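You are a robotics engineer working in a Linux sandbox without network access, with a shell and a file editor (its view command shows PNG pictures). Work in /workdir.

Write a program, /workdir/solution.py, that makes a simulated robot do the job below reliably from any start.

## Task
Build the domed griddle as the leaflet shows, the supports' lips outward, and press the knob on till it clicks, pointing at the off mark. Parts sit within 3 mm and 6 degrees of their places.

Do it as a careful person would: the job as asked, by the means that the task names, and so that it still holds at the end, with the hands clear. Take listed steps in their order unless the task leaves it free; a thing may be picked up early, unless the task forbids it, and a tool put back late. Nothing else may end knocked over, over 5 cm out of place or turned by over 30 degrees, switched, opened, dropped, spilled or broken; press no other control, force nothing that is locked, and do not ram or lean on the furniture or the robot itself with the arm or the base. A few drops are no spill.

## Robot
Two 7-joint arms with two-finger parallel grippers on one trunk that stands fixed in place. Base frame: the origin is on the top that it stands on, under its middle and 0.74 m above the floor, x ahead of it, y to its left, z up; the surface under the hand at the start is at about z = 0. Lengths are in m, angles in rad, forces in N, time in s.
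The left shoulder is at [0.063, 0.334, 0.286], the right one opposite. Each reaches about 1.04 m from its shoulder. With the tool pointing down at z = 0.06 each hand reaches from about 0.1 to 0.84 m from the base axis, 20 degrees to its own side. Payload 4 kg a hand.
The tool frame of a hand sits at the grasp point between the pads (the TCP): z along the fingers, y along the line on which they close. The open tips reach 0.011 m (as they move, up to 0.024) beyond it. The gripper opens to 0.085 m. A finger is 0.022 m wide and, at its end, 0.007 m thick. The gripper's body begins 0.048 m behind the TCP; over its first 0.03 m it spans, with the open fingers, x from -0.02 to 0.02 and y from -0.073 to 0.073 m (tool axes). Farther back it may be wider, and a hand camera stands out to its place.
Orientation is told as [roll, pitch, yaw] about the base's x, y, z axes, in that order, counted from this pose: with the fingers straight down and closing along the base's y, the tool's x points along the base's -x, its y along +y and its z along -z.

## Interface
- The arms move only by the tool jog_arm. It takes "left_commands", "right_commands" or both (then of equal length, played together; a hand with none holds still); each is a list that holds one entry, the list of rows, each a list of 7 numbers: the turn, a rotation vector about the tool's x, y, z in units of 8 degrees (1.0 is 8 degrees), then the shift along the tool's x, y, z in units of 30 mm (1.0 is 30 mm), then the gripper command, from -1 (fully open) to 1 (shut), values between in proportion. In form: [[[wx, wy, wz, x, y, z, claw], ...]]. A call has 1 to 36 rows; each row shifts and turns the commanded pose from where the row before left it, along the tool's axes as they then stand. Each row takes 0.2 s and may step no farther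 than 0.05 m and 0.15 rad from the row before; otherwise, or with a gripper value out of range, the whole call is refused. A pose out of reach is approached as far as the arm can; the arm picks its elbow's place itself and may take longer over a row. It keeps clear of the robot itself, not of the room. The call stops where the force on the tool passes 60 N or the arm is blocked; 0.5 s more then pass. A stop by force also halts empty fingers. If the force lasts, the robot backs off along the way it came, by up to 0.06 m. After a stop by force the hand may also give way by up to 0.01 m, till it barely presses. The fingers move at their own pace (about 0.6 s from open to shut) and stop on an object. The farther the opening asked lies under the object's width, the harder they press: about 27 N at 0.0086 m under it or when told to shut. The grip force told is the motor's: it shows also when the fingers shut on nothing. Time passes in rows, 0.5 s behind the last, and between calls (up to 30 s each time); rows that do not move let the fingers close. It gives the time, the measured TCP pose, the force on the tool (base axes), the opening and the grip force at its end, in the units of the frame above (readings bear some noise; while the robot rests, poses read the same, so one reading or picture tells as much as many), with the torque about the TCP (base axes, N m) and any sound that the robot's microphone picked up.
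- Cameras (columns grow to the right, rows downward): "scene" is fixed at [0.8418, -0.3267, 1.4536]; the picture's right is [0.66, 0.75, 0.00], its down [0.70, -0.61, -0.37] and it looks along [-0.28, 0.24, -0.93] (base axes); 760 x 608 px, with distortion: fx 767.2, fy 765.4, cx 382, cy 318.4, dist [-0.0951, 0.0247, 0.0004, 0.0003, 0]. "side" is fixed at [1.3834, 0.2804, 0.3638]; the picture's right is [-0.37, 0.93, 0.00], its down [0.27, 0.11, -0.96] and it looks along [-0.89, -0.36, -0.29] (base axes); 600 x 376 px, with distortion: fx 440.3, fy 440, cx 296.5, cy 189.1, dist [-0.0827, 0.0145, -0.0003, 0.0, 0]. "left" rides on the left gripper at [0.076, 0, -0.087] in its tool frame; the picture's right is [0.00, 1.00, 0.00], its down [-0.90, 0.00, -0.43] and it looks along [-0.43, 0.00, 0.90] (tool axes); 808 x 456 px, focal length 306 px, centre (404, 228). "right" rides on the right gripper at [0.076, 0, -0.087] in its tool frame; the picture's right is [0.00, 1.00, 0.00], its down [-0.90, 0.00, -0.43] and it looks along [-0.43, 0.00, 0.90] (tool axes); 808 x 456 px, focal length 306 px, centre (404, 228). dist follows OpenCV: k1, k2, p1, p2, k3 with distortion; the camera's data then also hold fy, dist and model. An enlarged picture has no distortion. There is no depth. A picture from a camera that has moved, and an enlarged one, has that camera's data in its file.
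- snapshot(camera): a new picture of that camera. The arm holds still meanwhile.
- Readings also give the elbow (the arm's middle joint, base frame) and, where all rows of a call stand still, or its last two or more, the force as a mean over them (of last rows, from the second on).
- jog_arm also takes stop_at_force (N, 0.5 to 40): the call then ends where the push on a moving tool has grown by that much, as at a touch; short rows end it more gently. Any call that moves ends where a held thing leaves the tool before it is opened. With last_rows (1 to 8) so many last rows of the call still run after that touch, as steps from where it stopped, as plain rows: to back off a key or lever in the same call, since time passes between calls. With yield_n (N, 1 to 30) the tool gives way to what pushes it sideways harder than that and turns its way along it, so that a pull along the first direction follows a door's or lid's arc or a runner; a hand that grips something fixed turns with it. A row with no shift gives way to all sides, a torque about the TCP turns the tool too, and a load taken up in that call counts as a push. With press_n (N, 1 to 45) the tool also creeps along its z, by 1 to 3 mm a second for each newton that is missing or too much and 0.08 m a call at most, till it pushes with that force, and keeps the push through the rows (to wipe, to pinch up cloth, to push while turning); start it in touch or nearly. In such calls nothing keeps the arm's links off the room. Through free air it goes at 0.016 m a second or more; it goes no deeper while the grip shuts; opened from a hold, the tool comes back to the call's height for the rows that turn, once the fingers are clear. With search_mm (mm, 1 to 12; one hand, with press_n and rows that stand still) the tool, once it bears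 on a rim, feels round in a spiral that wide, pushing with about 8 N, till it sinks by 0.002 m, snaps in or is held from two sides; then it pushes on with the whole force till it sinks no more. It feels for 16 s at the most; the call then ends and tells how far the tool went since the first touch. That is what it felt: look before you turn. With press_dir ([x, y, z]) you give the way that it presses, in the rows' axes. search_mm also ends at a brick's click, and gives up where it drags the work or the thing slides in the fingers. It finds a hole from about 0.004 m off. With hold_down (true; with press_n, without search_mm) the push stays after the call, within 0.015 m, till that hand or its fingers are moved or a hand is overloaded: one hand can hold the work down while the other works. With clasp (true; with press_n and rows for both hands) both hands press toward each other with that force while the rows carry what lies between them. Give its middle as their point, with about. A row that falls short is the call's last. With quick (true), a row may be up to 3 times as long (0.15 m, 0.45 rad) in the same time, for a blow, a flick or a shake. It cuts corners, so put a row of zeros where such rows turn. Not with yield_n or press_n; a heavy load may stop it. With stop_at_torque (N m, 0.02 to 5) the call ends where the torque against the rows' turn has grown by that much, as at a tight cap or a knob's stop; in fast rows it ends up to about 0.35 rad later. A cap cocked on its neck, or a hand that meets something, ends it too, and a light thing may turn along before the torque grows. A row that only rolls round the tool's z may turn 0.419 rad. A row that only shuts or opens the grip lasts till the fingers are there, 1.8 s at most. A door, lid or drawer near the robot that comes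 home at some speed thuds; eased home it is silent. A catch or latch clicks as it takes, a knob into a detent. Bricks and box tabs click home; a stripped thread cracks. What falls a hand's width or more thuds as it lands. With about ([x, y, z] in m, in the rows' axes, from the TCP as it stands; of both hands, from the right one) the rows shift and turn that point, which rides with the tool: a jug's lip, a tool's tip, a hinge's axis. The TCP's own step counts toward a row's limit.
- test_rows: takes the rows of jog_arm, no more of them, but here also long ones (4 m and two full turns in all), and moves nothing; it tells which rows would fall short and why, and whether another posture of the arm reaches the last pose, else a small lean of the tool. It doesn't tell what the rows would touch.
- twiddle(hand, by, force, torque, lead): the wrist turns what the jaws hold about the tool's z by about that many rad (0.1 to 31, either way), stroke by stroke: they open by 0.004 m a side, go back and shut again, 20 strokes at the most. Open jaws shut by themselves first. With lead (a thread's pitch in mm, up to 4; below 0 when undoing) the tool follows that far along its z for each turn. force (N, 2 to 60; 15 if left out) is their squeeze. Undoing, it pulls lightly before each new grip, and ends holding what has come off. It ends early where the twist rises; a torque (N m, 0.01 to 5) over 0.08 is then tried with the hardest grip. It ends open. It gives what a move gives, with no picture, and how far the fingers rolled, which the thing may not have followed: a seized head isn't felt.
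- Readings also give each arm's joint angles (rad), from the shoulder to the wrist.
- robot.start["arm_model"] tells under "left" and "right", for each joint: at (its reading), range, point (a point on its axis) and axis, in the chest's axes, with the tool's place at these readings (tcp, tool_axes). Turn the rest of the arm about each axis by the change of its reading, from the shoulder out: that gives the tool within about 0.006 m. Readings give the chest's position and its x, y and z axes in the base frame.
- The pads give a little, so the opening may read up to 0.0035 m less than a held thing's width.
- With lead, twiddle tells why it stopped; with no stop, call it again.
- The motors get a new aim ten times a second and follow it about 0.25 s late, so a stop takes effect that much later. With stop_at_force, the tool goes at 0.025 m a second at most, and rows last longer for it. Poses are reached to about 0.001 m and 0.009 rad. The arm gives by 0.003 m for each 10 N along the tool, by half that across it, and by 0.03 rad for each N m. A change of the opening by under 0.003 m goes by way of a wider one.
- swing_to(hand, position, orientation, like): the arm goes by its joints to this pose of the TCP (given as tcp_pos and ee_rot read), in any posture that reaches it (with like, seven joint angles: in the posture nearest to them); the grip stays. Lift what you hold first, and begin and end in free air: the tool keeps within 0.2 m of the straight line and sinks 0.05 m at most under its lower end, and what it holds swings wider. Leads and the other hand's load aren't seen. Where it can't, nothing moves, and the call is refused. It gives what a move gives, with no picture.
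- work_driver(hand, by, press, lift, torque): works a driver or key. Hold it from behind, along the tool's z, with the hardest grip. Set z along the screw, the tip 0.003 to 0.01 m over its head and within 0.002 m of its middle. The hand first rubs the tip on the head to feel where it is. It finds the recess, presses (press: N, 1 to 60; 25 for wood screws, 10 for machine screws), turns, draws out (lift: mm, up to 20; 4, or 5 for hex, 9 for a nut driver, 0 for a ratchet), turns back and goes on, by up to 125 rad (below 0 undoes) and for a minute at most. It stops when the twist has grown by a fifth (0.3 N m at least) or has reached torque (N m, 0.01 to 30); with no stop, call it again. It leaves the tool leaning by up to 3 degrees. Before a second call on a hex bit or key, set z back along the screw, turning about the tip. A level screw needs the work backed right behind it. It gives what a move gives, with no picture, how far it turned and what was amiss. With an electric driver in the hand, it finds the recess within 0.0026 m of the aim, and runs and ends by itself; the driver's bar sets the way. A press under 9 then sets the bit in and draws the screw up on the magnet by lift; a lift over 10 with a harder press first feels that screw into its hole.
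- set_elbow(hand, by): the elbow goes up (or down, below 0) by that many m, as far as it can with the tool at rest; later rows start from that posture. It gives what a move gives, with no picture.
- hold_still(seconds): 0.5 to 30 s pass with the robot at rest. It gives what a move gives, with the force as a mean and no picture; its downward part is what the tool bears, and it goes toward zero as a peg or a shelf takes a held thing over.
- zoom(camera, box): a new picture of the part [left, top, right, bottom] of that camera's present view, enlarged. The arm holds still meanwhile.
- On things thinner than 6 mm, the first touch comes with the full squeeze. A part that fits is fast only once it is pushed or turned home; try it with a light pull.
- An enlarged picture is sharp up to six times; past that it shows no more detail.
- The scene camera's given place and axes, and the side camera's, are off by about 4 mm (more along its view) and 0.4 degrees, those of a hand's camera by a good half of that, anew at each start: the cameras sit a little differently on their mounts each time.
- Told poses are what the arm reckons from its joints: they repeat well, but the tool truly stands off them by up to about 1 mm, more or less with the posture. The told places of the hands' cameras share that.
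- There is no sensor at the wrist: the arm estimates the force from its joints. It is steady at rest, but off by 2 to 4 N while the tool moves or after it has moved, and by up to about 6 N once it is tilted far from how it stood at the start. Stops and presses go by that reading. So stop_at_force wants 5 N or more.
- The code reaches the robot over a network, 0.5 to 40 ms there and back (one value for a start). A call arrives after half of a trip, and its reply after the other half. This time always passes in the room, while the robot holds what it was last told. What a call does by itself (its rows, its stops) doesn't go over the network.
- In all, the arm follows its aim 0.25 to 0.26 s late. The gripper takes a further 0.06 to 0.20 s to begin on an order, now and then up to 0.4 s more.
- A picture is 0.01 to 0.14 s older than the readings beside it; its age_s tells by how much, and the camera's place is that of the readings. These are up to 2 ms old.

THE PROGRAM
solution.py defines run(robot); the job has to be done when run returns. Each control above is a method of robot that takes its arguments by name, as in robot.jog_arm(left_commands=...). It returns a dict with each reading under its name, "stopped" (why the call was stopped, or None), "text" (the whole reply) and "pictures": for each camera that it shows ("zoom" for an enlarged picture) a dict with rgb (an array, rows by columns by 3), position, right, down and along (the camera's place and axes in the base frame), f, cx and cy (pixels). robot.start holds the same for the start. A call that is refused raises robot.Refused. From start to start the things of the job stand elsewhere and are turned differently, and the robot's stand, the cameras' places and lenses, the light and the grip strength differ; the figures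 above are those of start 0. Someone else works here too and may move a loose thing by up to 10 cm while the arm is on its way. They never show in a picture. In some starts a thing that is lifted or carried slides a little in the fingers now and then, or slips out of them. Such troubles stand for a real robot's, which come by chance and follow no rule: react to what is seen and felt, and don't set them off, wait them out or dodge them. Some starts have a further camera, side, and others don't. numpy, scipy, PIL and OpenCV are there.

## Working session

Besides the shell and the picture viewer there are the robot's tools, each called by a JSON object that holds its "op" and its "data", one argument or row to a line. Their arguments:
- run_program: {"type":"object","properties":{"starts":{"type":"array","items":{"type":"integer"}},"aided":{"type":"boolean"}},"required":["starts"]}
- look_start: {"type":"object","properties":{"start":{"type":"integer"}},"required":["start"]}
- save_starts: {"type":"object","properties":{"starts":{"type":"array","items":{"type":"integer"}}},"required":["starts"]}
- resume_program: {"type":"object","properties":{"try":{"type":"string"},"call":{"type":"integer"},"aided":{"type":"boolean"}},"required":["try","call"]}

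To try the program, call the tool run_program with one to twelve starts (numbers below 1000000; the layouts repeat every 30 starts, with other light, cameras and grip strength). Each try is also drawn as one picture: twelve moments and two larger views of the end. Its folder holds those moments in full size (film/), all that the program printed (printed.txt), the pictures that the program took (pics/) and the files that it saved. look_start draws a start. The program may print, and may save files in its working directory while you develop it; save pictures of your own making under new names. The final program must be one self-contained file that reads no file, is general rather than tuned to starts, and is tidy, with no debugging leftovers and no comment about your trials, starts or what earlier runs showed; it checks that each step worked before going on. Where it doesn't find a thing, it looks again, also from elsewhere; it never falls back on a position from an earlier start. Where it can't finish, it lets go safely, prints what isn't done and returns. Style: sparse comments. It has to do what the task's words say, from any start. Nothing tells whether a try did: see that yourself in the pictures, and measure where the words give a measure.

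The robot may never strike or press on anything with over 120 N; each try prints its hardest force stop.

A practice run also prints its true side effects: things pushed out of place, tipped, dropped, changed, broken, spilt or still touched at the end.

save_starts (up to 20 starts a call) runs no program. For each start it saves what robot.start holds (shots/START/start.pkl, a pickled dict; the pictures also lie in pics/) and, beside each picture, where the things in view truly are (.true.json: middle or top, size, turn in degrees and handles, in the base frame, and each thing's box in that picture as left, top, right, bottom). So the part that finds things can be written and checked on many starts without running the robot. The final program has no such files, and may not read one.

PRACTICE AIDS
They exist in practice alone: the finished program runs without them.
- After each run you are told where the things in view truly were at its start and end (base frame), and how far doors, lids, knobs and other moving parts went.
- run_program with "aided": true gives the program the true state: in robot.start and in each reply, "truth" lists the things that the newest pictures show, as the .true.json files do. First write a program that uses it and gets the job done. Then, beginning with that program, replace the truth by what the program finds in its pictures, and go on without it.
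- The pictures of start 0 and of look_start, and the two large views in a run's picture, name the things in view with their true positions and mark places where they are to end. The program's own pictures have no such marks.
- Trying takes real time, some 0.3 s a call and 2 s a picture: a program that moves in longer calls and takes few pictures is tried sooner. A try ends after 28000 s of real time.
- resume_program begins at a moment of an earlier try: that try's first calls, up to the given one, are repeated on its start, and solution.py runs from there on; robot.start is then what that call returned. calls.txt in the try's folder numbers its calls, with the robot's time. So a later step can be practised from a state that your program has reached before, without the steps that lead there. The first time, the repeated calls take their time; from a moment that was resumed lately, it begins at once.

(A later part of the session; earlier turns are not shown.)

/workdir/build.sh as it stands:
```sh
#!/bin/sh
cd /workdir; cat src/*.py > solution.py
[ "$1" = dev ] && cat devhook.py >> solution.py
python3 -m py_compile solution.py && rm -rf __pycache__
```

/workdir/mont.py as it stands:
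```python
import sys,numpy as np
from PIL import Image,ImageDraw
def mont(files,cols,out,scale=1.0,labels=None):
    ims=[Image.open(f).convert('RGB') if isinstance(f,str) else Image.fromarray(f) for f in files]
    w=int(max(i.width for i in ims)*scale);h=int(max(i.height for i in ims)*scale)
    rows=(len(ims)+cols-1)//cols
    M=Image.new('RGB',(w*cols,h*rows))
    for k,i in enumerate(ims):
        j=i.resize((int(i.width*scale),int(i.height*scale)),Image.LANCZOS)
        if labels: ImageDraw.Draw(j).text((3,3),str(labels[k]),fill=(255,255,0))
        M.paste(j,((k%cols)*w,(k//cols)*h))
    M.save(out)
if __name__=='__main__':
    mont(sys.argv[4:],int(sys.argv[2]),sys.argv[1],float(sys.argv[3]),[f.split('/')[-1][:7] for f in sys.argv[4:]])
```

```bash
cd /workdir && cat src/l_finder.py
```

```text
# ---------------------------------------------------------------- keeping track of things

# How many there are of each kind, and the score from which a sighting counts; big things come first.
WANTED = {"base": (1, 0.4), "dome": (1, 0.25), "leaflet": (1, 0.4), "rack": (1, 0.35), "ring": (1, 0.45),
          "support": (3, 0.3), "cap": (1, 0.42), "body": (1, 0.48), "knob": (1, 0.5)}


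def fills(thing, place):
    """Whether a part is in the place, not counting turns that make no difference."""
    T = inv(place) @ thing.pose
    idle = yaw_of(T) - (0 if thing.kind in ROUND else wrap(yaw_of(T), PI if thing.kind == "dome" else 2 * PI))
    distance, angle = apart(frame(yaw=idle), T)
    return distance < 0.0025 and angle < 0.085


def distance_between(one, another):
    return np.linalg.norm(one.middle - another.middle)


class Finder(Mover):
    """Keeps what is known of the room up to date."""

    def __init__(self, robot):
        super().__init__(robot)
        self.refuted, self.unseen, self.focus, self.searches = [], [], None, 0

    def behind(self, views, thing):
        """The views, told what may hide the thing."""
        carried = [(load.thing.shape, self.rig.tool(hand) @ load.grip) for hand, load in self.rig.loads().items()
                   if load.thing is not thing]
        near = [(t.shape, t.pose) for t in self.room.things
                if t is not thing and distance_between(t, thing) < t.shape.radius + thing.shape.radius + 0.06]
        for view in views:
            view.blockers = carried + near
        return views

    def missing(self, kind):
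        return WANTED[kind][0] - len(self.room.all(kind))

    def candidates(self, kind, views, count):
        """The likeliest places on the table for one more thing of that kind."""
        room = self.room
        taken = [t.middle for t in room.things if t.kind in PAINT] + [p for k, p in self.refuted if k == kind]

        def allowed(points, _):
            free = room.inland(points) > 0
            for middle in taken if kind in PAINT else ():
                free &= np.linalg.norm(points - middle * [1, 1, 0], axis=-1) > 0.028
            return free

        views = [copy.copy(view) for view in views]
        covers = [t for t in room.things if t.kind not in (*PAINT, "rack") or t.seat is not None]
        for view in views:
            view.clear = view.draw(view.clear.copy(), [apply(t.pose, s) for t in covers for s in t.shape.solids], 0)
        return scan(kind, views, room.table[:2, 3], 0.72, 0.004 if kind in PAINT else 0.006, allowed, count)

    def spot(self, views):
        """Adds the missing things that the views show."""
        for kind, (_, sure) in WANTED.items():
            for score, T in self.candidates(kind, views, self.missing(kind)) if self.missing(kind) else ():
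                if score > sure:
                    thing = Thing(kind, T)
                    if kind not in PAINT:
                        thing.pose = fit_pose(thing.shape, T, self.behind(views, thing), LEVEL, ROUGH)[0]
                    self.room.things.append(thing)

    def survey(self):
        rig, room = self.rig, self.room
        views = [rig.view(camera, rig.state["pictures"][camera]) for camera in ("scene", *HANDS)]
        room.table = scan("table", views, (0.35, 0), 0.5, 0.012)[0][1]
        self.spot(views)
        room.set_walls()

    def plan_search(self, focus):
        """Takes every place on the table and on the base as not yet looked at; those near the focus come first."""
        room = self.room
        places = apply(room.table, patch((-0.58, 0.58), (-0.405, 0.405), 0.012, (30, 21)))
        places = places[np.min([t.distance(places) for t in room.things if t.kind not in PAINT], 0) > 0.012]
        tops = [apply(base.pose, patch((-0.08, 0.08), (-0.1, 0.1), PLATE + 0.045, (4, 5))) for base in room.all("base")]
        self.unseen, self.focus, self.refuted = np.vstack([places, *tops]), focus * [1, 1, 0], []

    def forget(self, thing):
        """Drops a thing that isn't where it was thought to be."""
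        self.room.things.remove(thing)
        if thing.seen or not len(self.unseen):
            self.plan_search(thing.middle)
        if not thing.seen:
            self.refuted.append((thing.kind, thing.middle))

    def in_sight(self, view, points):
        view.blockers = [(thing.shape, thing.pose) for thing in self.room.things]
        return view.unblocked(points) & view.holds(view.project(points), 25)

    def comb(self, kind, hand, view, places):
        """Takes a closer look at the likeliest places in a hand's view, on the table and on the base."""
        poses = [T for score, T in self.candidates(kind, [view], 4) if score > 0.1 and view.scale(T[:3, 3]) > 550]
        poses += [frame((x, y, PLATE)) for x, y, z in places if z > PLATE]
        taken = [t.middle for t in self.room.things if t.kind in PAINT] + [p for k, p in self.refuted if k == kind]
        sightings = [self.examine(Thing(kind, T), [view], 0.03) for T in poses]
        things = [Thing(kind, seen.pose) for seen in sorted(sightings, key=lambda seen: -seen.score) if seen.edges > 0.2]
        for thing in [t for t in things if all(np.linalg.norm(t.middle - place) > 0.012 for place in taken)][:2]:
            views = [self.rig.zoom(hand, thing.middle, 0.055)]
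            if self.examine(thing, views, 0.02) or self.examine(thing, views, 0.02, LEANING):
                if all(np.linalg.norm(thing.middle - place) > 0.012 for place in taken):
                    return self.room.things.append(thing)

    def look_further(self, kind, overview):
        """Looks from close by at the next place, rather at one that is hidden in the overview."""
        places = self.unseen
        point = places[np.argmin(np.linalg.norm(places - self.focus, axis=1) + 0.1 * self.in_sight(overview, places))]
        done = np.linalg.norm(places - point, axis=1) < 0.045
        self.unseen = places[~done]
        if any(len(self.room.lookouts(hand, point, 0.28)[0]) for hand in HANDS):
            hand = self.visit(point, 0.28)
            view = self.rig.snapshot(hand)
            done |= self.in_sight(view, places) & (np.linalg.norm(places - view.eye, axis=1) < 0.42)
            self.unseen = places[~done]
            if kind in PAINT:
                self.comb(kind, hand, view, places[done])
            self.spot([view])

    def search(self, kind):
        """Looks from place to place till all things of that kind are known; returns the loose ones."""
        if self.missing(kind) and not len(self.unseen) and self.searches < 3:
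            self.plan_search(self.room.table[:3, 3])
            self.searches += 1
        while self.missing(kind) and len(self.unseen):
            overview = self.rig.snapshot("scene")
            self.spot([overview])
            if self.missing(kind):
                self.look_further(kind, overview)
        if not self.room.loose(kind):
            raise Trouble(f"the {kind} is nowhere to be seen")
        return self.room.loose(kind)

    def move_base(self, T):
        base = self.room.one("base")
        for thing in self.room.things:
            if thing.seat is not None:
                thing.pose = T @ inv(base.pose) @ thing.pose
        base.pose = T

    def calibrate(self, hand):
        """Finds how the hand's camera sits on its mount, from three views of the base."""
        rig, (base,), views = self.rig, self.search("base"), []
        for offset in circle(0.04, PLATE, 3):
            self.visit(apply(base.pose, offset), 0.27, [hand], views)
            views += self.behind([rig.snapshot(hand)], base)
        self.move_base(scan("base", views, base.middle, 0.13, 0.004)[0][1])

        def poses(x):
            T = base.pose @ frame((*x[6:8], 0), yaw=x[8])
            return [view.told @ inv(nudge(x[:6])) @ inv(view.told) @ T for view in views]

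        spread = [0.003] * 3 + [0.005] * 3 + [0.005, 0.005, 0.05]
        x, share = fit_edges(base.shape, self.behind(views, base), poses, spread, (0.008,) + COARSE)
        if share < 0.35:
            raise Trouble("the base doesn't show clearly")
        rig.fixes[hand] = nudge(x[:6])
        self.move_base(base.pose @ frame((*x[6:8], 0), yaw=x[8]))

    def measure_base(self, views, reaches=COARSE):
        base = self.room.one("base")
        T, share = fit_pose(base.shape, base.pose, self.behind(views, base), LEVEL, reaches)
        if share < 0.35:
            T = scan("base", [views[0], self.rig.snapshot("scene")], base.middle, 0.13, 0.004)[0][1]
            T, share = fit_round(base.shape, T, views, LEVEL, 0.01)
            if share < 0.35:
                raise Trouble("the base doesn't show clearly")
        self.move_base(T)

    def measure_dome(self, views):
        dome = self.room.one("dome")
        T, share = fit_round(dome.shape, dome.pose, self.behind(views, dome), LEVEL, 0.012)
        if share < 0.45:
            rough = scan("dome", views, dome.middle, 0.14, 0.004)[0][1]
            T, share = max((T, share), fit_round(dome.shape, rough, views, LEVEL, 0.012),
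                           fit_round(dome.shape, dome.pose, views, LEANING, 0.012), key=lambda fit: fit[1])
        if share < 0.35:
            self.forget(dome)
            raise Trouble("the dome isn't where it was")
        dome.pose, dome.seen = T, True

    def examine(self, thing, views, within, spread=RESTING):
        """Finds how a loose part lies, near where it is thought to be."""
        room, kind, (x, y, z) = self.room, thing.kind, thing.middle
        holes = [room.one("base").pose @ seat for seat in room.free_seats(kind)]
        if kind == "support":
            holes += [rack.pose @ T for rack in room.all("rack") for T in RACK_HOLES]
        holes = [T for T in holes if np.linalg.norm(T[:2, 3] - (x, y)) < within + 0.015]
        solid = [t for t in room.things if t.kind in ("base", "dome", "rack") or t.seat is not None]
        levels = [PLATE * (z > PLATE - 0.004)]
        levels += [t.top for t in solid if t.kind in ("rack", "body", *ROUND) and t.distance([x, y, t.top]) < 0.01][-1:]
        rolls = ROLLS[kind] + (LEANS[kind == "support"] if spread is LEANING else ())
        poses = [T for level in levels for roll in rolls
                 for T in rests(kind, (x, y, level), roll, 15 if kind == "support" or roll[0] % 180 else 360)]
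        poses += [T @ frame(yaw=yaw) for T in holes for yaw in (0, PI)]

        def intrusion(T):
            points = apply(T, thing.shape.points[::5])
            depths = -np.min([t.distance(points) for t in solid], 0)
            for hole in holes:
                depths[np.linalg.norm((points - hole[:3, 3])[:, :2], axis=1) < min(thing.shape.half[0] + 0.003, 0.022)] = 0
            return max(depths.max(), -points[:, 2].min(), -room.inland(points.mean(0)))

        seen = identify(kind, self.behind(views, thing), poses + [thing.pose], within, spread, intrusion)
        if seen:
            thing.pose = seen.pose
        return seen

    def look_round(self, thing, view):
        """Brings what stands near the thing up to date."""
        room = self.room
        for fixture in room.loose("rack", "leaflet"):
            views = self.behind([view], fixture)
            if fixture.distance(thing.middle) < 0.15 and len(edge_samples(fixture.shape, fixture.pose, view)[0]) > 90:
                T, share = fit_round(fixture.shape, fixture.pose, views, LEVEL, 0.008)
                fixture.pose = T if share > 0.4 else fixture.pose
        for near in room.loose(*PAINT):
            if near is not thing and distance_between(near, thing) < 0.13 and not self.examine(near, [view], 0.025):
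                if view.unblocked(near.middle + near.shape.radius * BALL).all():
                    self.forget(near)
        self.spot([view])

    def study(self, thing, hands=HANDS):
        """Looks at a loose part and its neighbours from close by; from two sides if it may lean on something."""
        rig = self.rig
        if not any(len(self.room.lookouts(hand, thing.middle, 0.22)[0]) for hand in HANDS):
            self.forget(thing)
            raise Trouble(f"the {thing.kind} is out of reach")
        hand = self.visit(thing.middle, 0.22, hands)
        self.look_round(thing, rig.snapshot(hand))
        views = [rig.zoom(hand, thing.middle, 0.06)]
        seen = self.examine(thing, views, 0.028)
        if not seen or seen.edges < (0.65 if thing.trail else 0.5):
            views.append(rig.zoom(self.visit(thing.middle, 0.22, HANDS, views), thing.middle, 0.06))
            level = self.examine(thing, views, 0.028)
            leaning = self.examine(thing, views, 0.028, LEANING)
            if level and (leaning.edges < level.edges + 0.1 or leaning.score < level.score):
                thing.pose = level.pose
            elif not (level or leaning or seen or self.examine(thing, views[1:], 0.028)):
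                self.forget(thing)
                raise Trouble(f"the {thing.kind} isn't where it was")
        thing.seen = True

    def sits(self, thing, hand):
        """Whether the hand's camera shows the part on its seat."""
        place = self.room.one("base").pose @ thing.seat
        views = self.behind([self.rig.zoom(hand, apply(place, thing.shape.middle), 0.045)], thing)
        seen = identify(thing.kind, views, [place, place @ frame(yaw=PI)], 0.004, SEATED)
        if seen:
            thing.pose = seen.pose
        return bool(seen) and fills(thing, place)

    def check(self, thing):
        """Takes a closer look, from two sides if need be, at a part that may not sit right."""
        views = []
        for _ in range(2):
            hand = self.visit(thing.middle, 0.2, HANDS, views)
            views = [self.rig.snapshot(hand)]
            self.measure_base(views)
            if self.sits(thing, hand):
                return
        thing.seat = None
        raise Trouble(f"the {thing.kind} doesn't sit right")
```

```bash
cd /workdir && cat src/m_job.py; cat harness.py
```

```text
# ---------------------------------------------------------------- the job

# How far above its seat a part is still clear of it.
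ENTRY = {"body": 0.029, "ring": 0.009, "cap": 0.008, "support": 0.011, "knob": 0.014}


class Job(Finder):
    """Fits the parts in the leaflet's order."""

    def places(self, kind):
        """Where a part of that kind may go on the base, as pairs of a seat and a pose."""
        return [(seat, T) for seat in self.room.free_seats(kind) for T in turns_of(kind, seat)]

    def plan_part(self, thing, hands=HANDS):
        """A move straight to a seat; a knob has to show its pointer for that."""
        if thing.kind == "knob" and thing.pose[2, 2] < 0.9:
            return None
        return plan_move(self.room, thing, [self.room.one("base").pose @ T for _, T in self.places(thing.kind)], hands)

    def plan_detour(self, thing, hands=HANDS):
        return plan_aside(self.room, thing, hands)

    def choose(self, kind):
        """Plans the next move: a part to its seat if possible, else that part or a neighbour to an open spot."""
        room, things = self.room, sorted(self.search(kind), key=lambda thing: len(thing.trail))
        for thing in (thing for thing in things if thing in room.things):
            plan = self.plan_part(thing)
            hands = [plan.hand] if plan and not thing.trail else HANDS
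            self.study(thing, hands)
            for seat in room.free_seats(kind):
                if kind != "knob" and fills(thing, room.one("base").pose @ seat):
                    thing.seat = seat
                    return None, None
            plan = self.plan_part(thing, hands) or self.plan_part(thing)
            if plan:
                return plan, self.plan_part
        for thing in (thing for thing in things if thing in room.things):
            near = [t for t in room.loose(*PAINT) if distance_between(t, thing) < 0.13]
            for mover in sorted(near, key=lambda t: distance_between(t, thing) + 0.05 * len(t.trail)):
                plan = self.plan_detour(mover)
                if plan:
                    return plan, self.plan_detour
        for thing in room.loose(kind):
            thing.seen = False
            self.forget(thing)
        raise Trouble(f"no grip suits the {kind}")

    def take(self, plan, replan):
        """Picks a part up, after a last look at it; returns the plan that it was done by."""
        rig, room, thing = self.rig, self.room, plan.thing
        for _ in range(3):
            hand, before = plan.hand, thing.pose
            rig.fingers({hand: plan.opening})
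            self.go(hand, plan.start)
            if not self.examine(thing, [rig.zoom(hand, thing.middle, 0.045)], 0.012):
                raise Trouble(f"the {thing.kind} isn't where it was")
            if thing.kind in ROUND or thing.kind == "knob" and thing.pose[2, 2] < 0.9:
                thing.pose = thing.pose @ frame(yaw=yaw_of(inv(thing.pose) @ before))
            distance, angle = apart(before, thing.pose)
            if distance < 0.004 and angle < 0.2:
                break
            plan = replan(thing, [hand])
            if plan is None:
                raise Trouble(f"no grip suits the {thing.kind}")
        else:
            raise Trouble(f"the {thing.kind} doesn't show clearly")
        tool = thing.pose @ plan.tool
        near, far = backed_off(tool, 0.115)
        met = rig.move(hand, far) or rig.move(hand, near, tool, stride=0.005, stop_at_force=7)
        if not met:
            rig.fingers({hand: 0})
        if met or abs(rig.gap(hand) - plan.width + 0.001) > 0.003:
            rig.arms[hand].shunned.append(plan.start)
            raise Trouble("the hand met something" if met else f"the {thing.kind} isn't gripped")
        rig.held[hand] = Plan(thing=thing, grip=inv(plan.tool))
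        room.things.remove(thing)
        if rig.move(hand, near, far, stride=0.015):
            raise Trouble("the lift was stopped")
        return plan

    def in_hand(self, hand, view):
        """Finds how the part sits in the fingers now; returns by how much that has changed."""
        load = self.rig.held[hand]
        kind, shape, before = load.thing.kind, load.thing.shape, load.grip
        pivot, view.blockers = frame(apply(before, GRIPS[kind][2] * Z)), []
        spread = (0.003, 0.0005, 0.003, 0.01, 0.1, 0.02, 0.2 if kind in ("body", "knob") else 1e-4)
        matcher = Matcher(kind, view, apply(view.tool @ before, shape.middle), 0)

        def fit(guess):
            def grip(x):
                return pivot @ nudge(x) @ inv(pivot) @ guess @ frame(yaw=x[6])

            x, share = fit_edges(shape, [view], lambda y: [view.tool @ grip(y)], spread, COARSE[1:])
            score, colour, _ = matcher.slide(view.tool @ grip(x), 0)
            return Sighting(score=score, colour=colour, edges=share, pose=grip(x))

        seen = fit(before)
        slides = [pivot @ nudge([x, 0, z, 0, pitch, 0]) @ inv(pivot) @ before
                  for x, z, pitch in corners((-0.006, 0, 0.006), (-0.006, 0, 0.006), (-0.3, 0, 0.3))]
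        rival = max(map(fit, slides + [before @ frame(yaw=PI)]), key=lambda s: s.score)
        if rival.score > 1.15 * seen.score or not seen:
            seen = rival
        if not seen:
            raise Trouble(f"the {kind} doesn't show in the fingers")
        load.grip = seen.pose
        return apart(before, load.grip)

    def bring(self, hand, goals):
        """Brings the held part over the handiest of the goals, and returns its index."""
        rig, load = self.rig, self.rig.held[hand]
        tools = np.array(goals) @ inv(load.grip)
        for _ in range(3):
            cost, start = approaches(self.room, hand, tools, rig.gap(hand) + 0.008, 0.15, beneath(self.room, load.thing))
            if np.isfinite(cost).any() and self.reach(hand, start[cost.argmin()]):
                return cost.argmin()
        raise Trouble(f"the {load.thing.kind} can't be put there with this grip")

    def withdraw(self, hands):
        tools = {hand: self.rig.tool(hand) for hand in hands}
        self.rig.move_together({hand: backed_off(T, max(0.14, T[2, 3] + 0.065)) for hand, T in tools.items()}, 0.015)

    def release(self):
        """Lets go of the load where it is."""
        rig, loads = self.rig, self.rig.loads()
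        hand, load = next(iter(loads.items()))
        load.thing.pose, rig.held = rig.tool(hand) @ load.grip, dict.fromkeys(HANDS)
        self.room.things.append(load.thing)
        rig.fingers({hand: rig.gap(hand) + (0.01 if load.thing.kind in PAINT else 0.016) for hand in loads})
        self.withdraw(loads)

    def ease_down(self):
        """Lowers the load straight down till it bears, and lets go."""
        rig, loads = self.rig, self.rig.loads()
        height = min(apply(rig.tool(hand) @ load.grip, load.thing.shape.vertices)[:, 2].min() for hand, load in loads.items())
        rig.move_together({hand: [raised(rig.tool(hand), -height - 0.012)] for hand in loads}, 0.004, stop_at_force=6)
        self.release()

    def set_down(self, hand, goals):
        tool = goals[self.bring(hand, goals)] @ inv(self.rig.held[hand].grip)
        self.rig.move(hand, raised(tool, 0.03), stride=0.02)
        self.ease_down()

    def insert(self, hand):
        """Puts the held part on its seat, lets go and looks at it."""
        rig, base, load = self.rig, self.room.one("base"), self.rig.held[hand]
        thing, entry, places = load.thing, ENTRY[load.thing.kind], self.places(load.thing.kind)
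        seat, misses = None, 0
        for _ in range(6):
            if seat is None:
                seat, place = places[self.bring(hand, [base.pose @ T for _, T in places])]
                before = base.pose
                self.measure_base([rig.snapshot(hand)])
                if apart(before, base.pose)[0] > 0.01:
                    seat = None
                    continue
            rig.move(hand, raised(base.pose @ place, entry + 0.012) @ inv(load.grip), stride=0.02, rest=1)
            both = np.array([apply(rig.tool(hand) @ load.grip, thing.shape.middle), apply(base.pose @ seat, entry * Z)])
            views, before = [rig.snapshot(hand), rig.zoom(hand, both, 0.035)], base.pose
            distance, angle = self.in_hand(hand, views[1])
            self.measure_base(views, FINE)
            if distance > 0.006 or angle > 0.15 or apart(before, base.pose)[0] > 0.01:
                self.withdraw([hand])
                seat = None
            elif self.lower(hand, base.pose @ place @ inv(load.grip), misses):
                rig.heard = ""
                self.release()
                if "pop" in rig.heard:
                    raise Trouble(f"the {thing.kind} came off again")
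                thing.seat = seat
                if not self.sits(thing, hand):
                    self.check(thing)
                return
            else:
                misses += 1
        raise Trouble(f"the {thing.kind} doesn't go in")

    def lower(self, hand, tool, misses):
        """Lowers the held part till it bears; tells whether it went home, and if not lifts it again."""
        rig, kind = self.rig, self.rig.held[hand].thing.kind
        rig.settle(hand, raised(tool, ENTRY[kind] + 0.004))
        rig.heard = ""
        touched = rig.move(hand, raised(tool, -0.008), stride=0.002, stop_at_force=7)

        def home():
            clicked = kind != "knob" or "snap" in rig.heard or "click" in rig.heard
            return touched and clicked and rig.tool(hand)[2, 3] < tool[2, 3] + 0.0035

        if touched and not home():
            rig.press(hand, 12, **({"search_mm": 3} if misses else {}))
        if home():
            return True
        rig.move(hand, raised(rig.tool(hand), tool[2, 3] + ENTRY[kind] + 0.012 - rig.tool(hand)[2, 3]), stride=0.01)
        return False

    def fit_part(self, kind):
        plan, replan = self.choose(kind)
        if plan:
            plan.thing.trail.append(plan.thing.middle)
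            plan = self.take(plan, replan)
            if replan == self.plan_part:
                self.insert(plan.hand)
            else:
                self.set_down(plan.hand, [plan.goal])

    def inspect(self):
        """Makes sure that all is still in place before the dome covers it."""
        room = self.room
        hand = self.visit(apply(room.one("base").pose, PLATE * Z), 0.25)
        self.measure_base([self.rig.snapshot(hand)])
        shown = [t for t in room.things if t.seat is not None and t.kind in ("cap", "support", "knob")]
        for thing in [thing for thing in shown if not self.sits(thing, hand)]:
            self.check(thing)

    def take_dome(self, plan):
        """Grips the dome as planned, after a last look at it."""
        rig, room, dome = self.rig, self.room, self.room.one("dome")
        rig.fingers({hand: way.opening for hand, way in plan.grips.items()})
        (first, way), *rest = plan.grips.items()
        self.go(first, *way.track[:1 if rest else None:2])
        for hand, way in rest:
            if not self.travel(hand, way.track[0]):
                self.go(hand, way.track[0])
                if not self.travel(first, plan.grips[first].track[0]):
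                    raise Trouble("the arms are in each other's way")
        before = dome.pose
        self.measure_dome([rig.snapshot(hand) for hand in plan.grips])
        if apart(before, dome.pose)[0] > 0.012:
            raise Trouble("the dome has moved")
        tools = {hand: dome.pose @ way.tool for hand, way in plan.grips.items()}
        ways = {hand: backed_off(tool, dome.pose[2, 3] + 0.12) for hand, tool in tools.items()}
        if (rig.move_together({hand: ways[hand][1:] for hand in ways}) or
                rig.move_together({hand: (ways[hand][0], tools[hand]) for hand in ways}, 0.005, 2, stop_at_force=7)):
            raise Trouble("a hand met something")
        rig.fingers(dict.fromkeys(tools, 0))
        if any(abs(rig.gap(hand) - way.width + 0.001) > 0.004 for hand, way in plan.grips.items()):
            raise Trouble("the dome isn't gripped")
        room.things.remove(dome)
        for hand in tools:
            rig.held[hand] = Plan(thing=dome, grip=inv(rig.aims[hand]) @ dome.pose)

    def carry(self, *poses, stride=0.02, rest=0, **options):
        """Takes the held dome through the poses."""
        rig, loads = self.rig, self.rig.loads()
        poses = [next(rig.aims[hand] @ load.grip for hand, load in loads.items()), *poses]

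        def paths(*steps):
            path = sum((line(A, B, *steps) for A, B in zip(poses, poses[1:])), [])
            return {hand: [T @ inv(load.grip) for T in path + path[-1:] * rest] for hand, load in loads.items()}

        if not rig.reaches(paths(0.04, 0.15)):
            for hand in loads:
                rig.arms[hand].shunned.append(rig.joints(hand))
            raise Trouble("the arms can't carry the dome that way")
        return rig.jog(paths(stride, 0.06), **options)

    def seat_dome(self, place):
        """Lines the held dome up with its place on the base, lowers it onto the supports and checks it."""
        rig, base, dome = self.rig, self.room.one("base"), self.rig.held["left"].thing
        for _ in range(2):
            views, dome.pose = [rig.snapshot(hand) for hand in HANDS], rig.tool("left") @ rig.held["left"].grip
            self.measure_base(views)
            T, share = fit_round(dome.shape, dome.pose, self.behind(views, dome), HELD, 0.006)
            if share < 0.3:
                raise Trouble("the dome doesn't show in the fingers")
            for hand in HANDS:
                rig.held[hand].grip = inv(rig.aims[hand]) @ T
            self.carry(raised(base.pose @ place, 0.016), stride=0.01, rest=2)
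        self.carry(raised(base.pose @ place, -0.005), stride=0.002, stop_at_force=6)
        self.release()
        if not self.dome_sits([rig.snapshot(hand) for hand in HANDS]):
            raise Trouble("the dome may not sit right")

    def dome_sits(self, views):
        base, dome = self.room.one("base"), self.room.one("dome")
        self.measure_base(views)
        dome.pose, share = fit_round(dome.shape, dome.pose, self.behind(views, dome), HELD, 0.006)
        if share > 0.3 and fills(dome, base.pose @ SEATS["dome"][0]):
            dome.seat = SEATS["dome"][0]
        return dome.seat is not None

    def fit_dome(self):
        room, base, (dome,) = self.room, self.room.one("base"), self.search("dome")
        on_base = np.linalg.norm((dome.middle - base.middle)[:2]) < 0.15
        if not on_base:
            self.inspect()
        views = [self.rig.snapshot(self.visit(dome.middle, 0.3))]
        if on_base and self.dome_sits(views):
            return
        self.measure_dome(views)
        goals = [base.pose @ T for _, T in self.places("dome")]
        plan = plan_carry(room, dome, dome.pose, goals) or plan_drag(room, dome, goals)
        if plan is None:
            raise Trouble("the dome is out of reach")
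        self.take_dome(plan)
        if self.carry(*plan.path, rest=2):
            raise Trouble("the dome met something")
        if len(plan.grips) == 2:
            self.seat_dome(inv(base.pose) @ plan.goal)
        else:
            self.carry(plan.goal, rest=1)
            self.release()

    def recover(self):
        """Puts down what is held, and takes the hands up and away from things."""
        rig, room = self.rig, self.room
        for hand, load in rig.loads().items():
            if load.thing.kind in PAINT:
                if rig.tool(hand)[2, 3] < 0.13:
                    self.withdraw([hand])
                load.thing.pose = rig.tool(hand) @ load.grip
                rolls = 0 * X, np.degrees(turn_vector(load.thing.pose[:3, :3]))
                self.set_down(hand, [T for roll in rolls for T in resting_places(room, load.thing, roll)])
        if rig.loads():
            self.ease_down()
        for hand in HANDS:
            if rig.claws[hand] == 1:
                rig.fingers({hand: rig.gap(hand) + 0.012})
            if rig.tool(hand)[2, 3] < 0.14 and room.travel_leeway(hand, rig.joints(hand)[None])[0] < 0.85:
                self.withdraw([hand])

    def attempt(self, step, *arguments):
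        """Runs a step; tells whether it went without trouble."""
        try:
            step(*arguments)
        except Trouble as trouble:
            print(f"Trouble: {trouble}")
            if isinstance(trouble, Slip):
                self.plan_search(trouble.place)
            return False
        return True

    def advance(self, kind):
        self.recover()
        for hand in HANDS:
            if hand not in self.rig.fixes:
                self.calibrate(hand)
        if kind == "dome":
            self.fit_dome()
        else:
            self.fit_part(kind)

    def undone(self):
        return [kind for kind in SEATS if self.room.free_seats(kind)]

    def build(self):
        self.survey()
        troubles = 0
        for _ in range(70):
            if self.undone() and troubles < 30:
                troubles += not self.attempt(self.advance, self.undone()[0])
        if not self.attempt(self.recover) and self.rig.loads():
            self.attempt(self.ease_down)
        print("Not done: " + ", ".join(self.undone()) if self.undone() else "The griddle is built.")


def run(robot):
    Job(robot).build()
"""Kinematic stand-in: perfect perception, checks planning only.  usage: harness.py drop_probability seed [starts]"""
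from dev import *
import time, os, traceback
from multiprocessing import Pool
G=load(); globals().update(G)
np.set_printoptions(precision=2,suppress=True,linewidth=170)
def layout(s):
    f=f'/tmp/lay{s}.pkl'
    if not os.path.exists(f):
        import fake
        r=fake.room_of(s); pickle.dump((r.table,[(t.kind,t.pose) for t in r.things[3:]]),open(f,'wb'))
    return pickle.load(open(f,'rb'))
def where(): return '/'.join([f.name for f in traceback.extract_stack() if 'm_job' in f.filename][-2:])
class Bot:
    class Refused(Exception): pass
    def __init__(s,n):
        s.start=start(n); d=s.start; s.q={h:np.array(d[h+'_joint angles']) for h in HANDS}; s.gap=dict.fromkeys(HANDS,0.085); s.width={}; s.time=0; s.notes=[]; s.swings=0; s.top=0
        s.arms={h:Arm(d['arm_model'][h],d['chest position']) for h in HANDS}; s.start=s.read(dict(d))
    def read(s,r):
        for h in HANDS:
            T=s.arms[h].tool(s.q[h]); r.update({h+'_joint angles':s.q[h],h+'_tcp_pos':T[:3,3],h+'_ee_rot':Rotation.from_matrix(T[:3,:3]@TOOL_DOWN).as_euler('xyz'),h+'_finger_gap':s.gap[h]})
        r.update(stopped=None,heard='snap',text=''); return r
    def swing_to(s,hand,like,**k):
        s.time+=np.abs(s.q[hand]-like).max()/0.35+0.75; s.q[hand]=np.array(like); s.swings+=1
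        if s.job.rig.held[hand]: s.top=max(s.top,k['position'][2])
        return s.read({})
    def test_rows(s,**k): return dict(text='')
    def jog_arm(s,**k):
        touch=None
        for h in HANDS:
            if h+'_commands' in k:
                T=s.arms[h].tool(s.q[h]); rows=np.array(k[h+'_commands'][0])
                if k.get('stop_at_force') and s.job.rig.held[h] and len(rows)>4 and len(rows)<36: rows=rows[:-3]
                for r in rows:
                    assert np.linalg.norm(r[3:6])*0.03<=0.05 and np.radians(8*np.linalg.norm(r[:3]))<=0.15
                    T=T@frame(r[3:6]*0.03,turn(np.radians(8*r[:3]))); q,ok=s.arms[h].solve(s.q[h][None],T[None],4); s.q[h]=q[0]
                    if not ok[0]: s.notes.append(f'short@{len(s.job.story)}'+where())
                if k.get('stop_at_force') and s.job.rig.held[h]: touch='touch'
                s.gap[h]=s.width[h] if rows[-1,6]==1 else (1-rows[-1,6])*0.0425; s.time+=0.2*len(rows)+0.7
        r=s.read({}); r['stopped']=touch; s.job.rig.state=r
        H=s.job.rig.held; s.job.rig.held=dict.fromkeys(HANDS); sp=spacing(s.job.room.balls('left'),s.job.room.balls('right'))[0]; s.job.rig.held=H
        if sp<0.025: s.notes.append(f'arms{sp:.3f}@{len(s.job.story)}'+where())
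        return r
def dropped(room,kind,near,rng):
    for _ in range(200):
        at=near*[1,1,0]+np.r_[rng.normal(0,0.06,2),0]; base=room.one('base')
        if base.distance(at+0.02*Z)<-0.005: at[2]=PLATE
        rolls=ROLLS[kind]; T=rests(kind,at,rolls[rng.integers(len(rolls))],7); T=T[rng.integers(len(T))]
        if kind!='support': T=T@frame(yaw=rng.uniform(0,2*PI))
        P=apply(T,SHAPES[kind].points)
        if P[:,2].min()>at[2]-0.001 and room.inland(at)>0.03 and all(t.distance(P).min()>(-0.0005 if t is base and at[2] else 0.002) for t in room.things): return T
class Fake(Job):
    def survey(s):
        s.room.table,things=layout(s.n); s.room.things+=[Thing(*t) for t in things]; s.room.set_walls()
    def spot(s,v): pass
    def look_round(s,*a): pass
    def calibrate(s,hand):
        if hand in s.rig.fixes: return
        V=[]
        for o in circle(0.04,PLATE,3): s.visit(apply(s.room.one('base').pose,o),0.27,[hand],V); V.append(s.rig.snapshot(hand))
        s.rig.fixes[hand]=np.eye(4)
    def measure_base(s,*a): pass
    def measure_dome(s,*a,**k): pass
    def examine(s,*a,**k): return True
    def in_hand(s,*a): return 0,0
    def sits(s,*a): return True
    def take_dome(s,plan): s.bot.width.update({h:g.width for h,g in plan.grips.items()}); return super().take_dome(plan)
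    def take(s,plan,*a):
        s.bot.width[plan.hand]=plan.width; r=super().take(plan,*a); s.story.append(plan.thing.kind[0]+plan.hand[0].upper())
        if s.rng.random()<s.p and s.drops<2:
            s.drops+=1; th=plan.thing; w=s.rng.random()**2; T=dropped(s.room,th.kind,th.middle*(1-w)+w*s.room.one('base').middle,s.rng)
            if T is not None:
                s.story.append(f'DROP{T[:3,3]}up{T[2,:3]}'); s.room.things.append(Thing(th.kind,T)); s.rig.held[plan.hand]=None; s.bot.width[plan.hand]=0; s.bot.gap[plan.hand]=0
                raise Trouble('drop')
        return r
    def set_down(s,hand,*a):
        th=s.rig.held[hand].thing; super().set_down(hand,*a); tilt=np.degrees(np.arccos(th.pose[2,2]*.99999)); s.story.append(f'down{tilt:.0f}')
        if 20<tilt<85:
            up=th.pose[2,:3]; to={'body':56,'knob':90}.get(th.kind,0); ax=unit(np.cross(Z,th.pose[:3,2])); R=turn(ax*np.radians(to-tilt))@th.pose[:3,:3]
            th.pose=frame([*th.pose[:2,3],0],R)
        th.pose[2,3]-=apply(th.pose,th.shape.vertices)[:,2].min()
Rig.snapshot=Rig.zoom=lambda s,h,*a,**k: SimpleNamespace(tool=s.tool(h) if h in HANDS else None)
G['fit_round']=G['fit_pose']=lambda sh,T,*a,**k:(T,1)
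_route=Room.route
def route(s,hand,goal):
    t0=time.process_time(); r=_route(s,hand,goal); s.stats.append((r is not None,time.process_time()-t0))
    if r is None and os.environ.get('DUMP'): pickle.dump(dict(n=s.n,hand=hand,goal=goal,q=dict(s.rig.robot.q),gap=dict(s.rig.robot.gap),things=[(t.kind,t.pose) for t in s.things[3:]],held={h:l and (l.thing.kind,l.grip) for h,l in s.rig.held.items()}),open(f'/tmp/fail_{s.n}_{len(s.stats)}.pkl','wb'))
    return r
Room.route=route
def make(n):
    bot=Bot(n); j=Fake(bot); bot.job=j; j.bot=bot; j.n=j.room.n=n; j.room.stats=[]; j.story=[]; j.drops=0; return j
def job(a):
    n,p,seed=a; j=make(n); bot=j.bot; j.p=p; j.rng=np.random.default_rng(seed*100+n); out=[]; G['print']=lambda *a:out.append(' '.join(map(str,a))); t0=time.process_time()
    try: j.build()
    except Exception: out.append(traceback.format_exc()[-500:])
    st=np.array(j.room.stats); out=[o for o in out if not o.endswith(': drop')]; ok=out[-1].startswith('The'); out=[f"{o}x{out.count(o)}" for o in dict.fromkeys(out[:-1] if ok else out)]
    return ok,not out and not bot.notes,f"{n:2d} {'ok' if ok else 'FAIL'} cpu{time.process_time()-t0:.0f} t{bot.time:.0f} sw{bot.swings} top{bot.top:.2f} noroute{(st[:,0]==0).sum()} {' '.join(j.story)} {set(bot.notes) or ''} {'; '.join(out)}"
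if __name__=='__main__':
    cv2.setNumThreads(1); S=[int(a) for a in sys.argv[3:]] or STARTS
    with Pool(2) as P: R=P.map(job,[(n,float(sys.argv[1]),int(sys.argv[2])) for n in S],1)
    for ok,clean,line in R:
        if not clean or os.environ.get('ALL'): print(line)
    print('ok',sum(r[0] for r in R),'clean',sum(r[1] for r in R),'of',len(R))
```

```bash
cd /workdir && export OMP_NUM_THREADS=1 OPENBLAS_NUM_THREADS=1 && cat dev.py | head -40 && sed -i 's/def examine(s,\*a,\*\*k): return True/def examine(s,th,*a,**k): return Sighting(score=1,colour=1,edges=0.9,pose=th.pose)/' harness.py && ./build.sh && time python3 harness.py 0 1
```

```text
import json,glob,pickle,sys,numpy as np,cv2
from PIL import Image
from mont import mont
STARTS=sorted([int(x.split('/')[-1]) for x in glob.glob('/workdir/shots/*')])
def start(s): return pickle.load(open(f'/workdir/shots/{s}/start.pkl','rb'))
def truth(s):
    T={}
    for f in glob.glob(f'/workdir/shots/{s}/pics/*.true.json'):
        for t in json.load(open(f))['things']: T[(t['name'],tuple(t['centre']))]=t
    return [t for k,t in sorted(T.items())]
def one(T,n): return [t for t in T if n==t['name'].split()[-1]][0]
def loadpic(f):
    d=json.load(open(f[:-4]+'.json')); d['rgb']=np.array(Image.open(f).convert('RGB')); return d
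def lastrun(k=1): return sorted(glob.glob('/workdir/runs/*'))[-k]
def load(*names):
    g={}
    for f in sorted(glob.glob('/workdir/src/*.py')):
        if not names or f.split('/')[-1][0] in names: exec(compile(open(f).read(),f,'exec'),g)
    return g
def overlay(g,view,items,col=(0,255,0),up=1):
    im=cv2.resize(view.rgb,None,fx=up,fy=up,interpolation=cv2.INTER_CUBIC)
    for sh,T in items:
        p,px,n=g['edge_samples'](sh,T,view)
        for u in (px+.5)*up-.5: cv2.circle(im,(int(u[0]*16),int(u[1]*16)),10,col,-1,cv2.LINE_AA,4)
    return im
def rect(view,T,xs,ys,res):
    u,v=np.meshgrid(np.arange(xs[0],xs[1],res),np.arange(ys[1],ys[0],-res))
    P=np.stack([u,v,0*u],-1)@T[:3,:3].T+T[:3,3]; uv=view.project(P).astype('f4')
    return cv2.remap(view.rgb,uv,None,cv2.INTER_LINEAR)
def grid(im,xs,ys,res,step):
    im=im.copy()
    for x in np.arange(np.ceil(xs[0]/step),xs[1]/step):
        u=int(round((x*step-xs[0])/res)); im[::3,min(u,im.shape[1]-1)]=(0,255,0); cv2.putText(im,str(int(round(x*step*1000))),(u+1,10),0,0.35,(255,255,0))
    for y in np.arange(np.ceil(ys[0]/step),ys[1]/step):
        v=int(round((ys[1]-y*step)/res)); im[min(v,im.shape[0]-1),::3]=(0,255,0); cv2.putText(im,str(int(round(y*step*1000))),(1,v-1),0,0.35,(255,255,0))
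    return im
ok 30 clean 30 of 30
real	3m59.038s
user	7m38.005s
sys	0m7.045s
```

```bash
cd /workdir && export OMP_NUM_THREADS=1 OPENBLAS_NUM_THREADS=1 && cp -r src /tmp/src_020 && ./build.sh dev && (nohup python3 harness.py 0.35 1 > /tmp/h035.txt 2>&1 &) ; cat lg.sh; cat slips.py; cat ed.py
```

```text
#!/bin/sh
# lg.sh run from to : log lines between call numbers
awk -v a=$2 -v b=$3 '{n=substr($0,2,3)+0} n>=a && n<=b' runs/$1/log.txt | grep -v "examine.*False.*edg0.[012]" | sed -e 's/  */ /g; s/\[ /[/g; s/ \]/]/g; s/^\[\([0-9]*\) [0-9.]*\]/\1/; s/ up\[-\?0\. -\?0\. 1\.\]//; s/ [0-9.]*s$//; s/ q\[.*//' | cut -c1-${4:-170}
import sys,glob,re
for f in sorted(glob.glob(f'/workdir/runs/{sys.argv[1]}_*/log.txt')):
    L=open(f).read().split('\n'); o=[]; t0=None
    for i,l in enumerate(L):
        if re.search(r'> take',l): st='take'
        if re.search(r'\. jog_a \d+ stop_=7',l) : pass
        if 'left the tool' in l and ' . ' in l or ('slipped' in l and 'left the tool' not in L[i-1] and '!' not in L[i-1]):
            o.append(l[:150])
    if o: print(f.split('/')[-2]); print('\n'.join(o))
def sub(f,a,b):
    s=open(f).read(); assert s.count(a)==1,(f,a,s.count(a)); open(f,'w').write(s.replace(a,b))
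def cut(f,a,b,new):
    s=open(f).read(); i=s.index(a); j=s.index(b,i); open(f,'w').write(s[:i]+new+s[j:])
A,B,C,D,E_,F_,G_,H,I,J,K,L,M=['src/'+n+'.py' for n in 'a_head b_shapes c_models d_view e_find f_arm g_room h_grips i_dome j_rig k_worker l_finder m_job'.split()]
```

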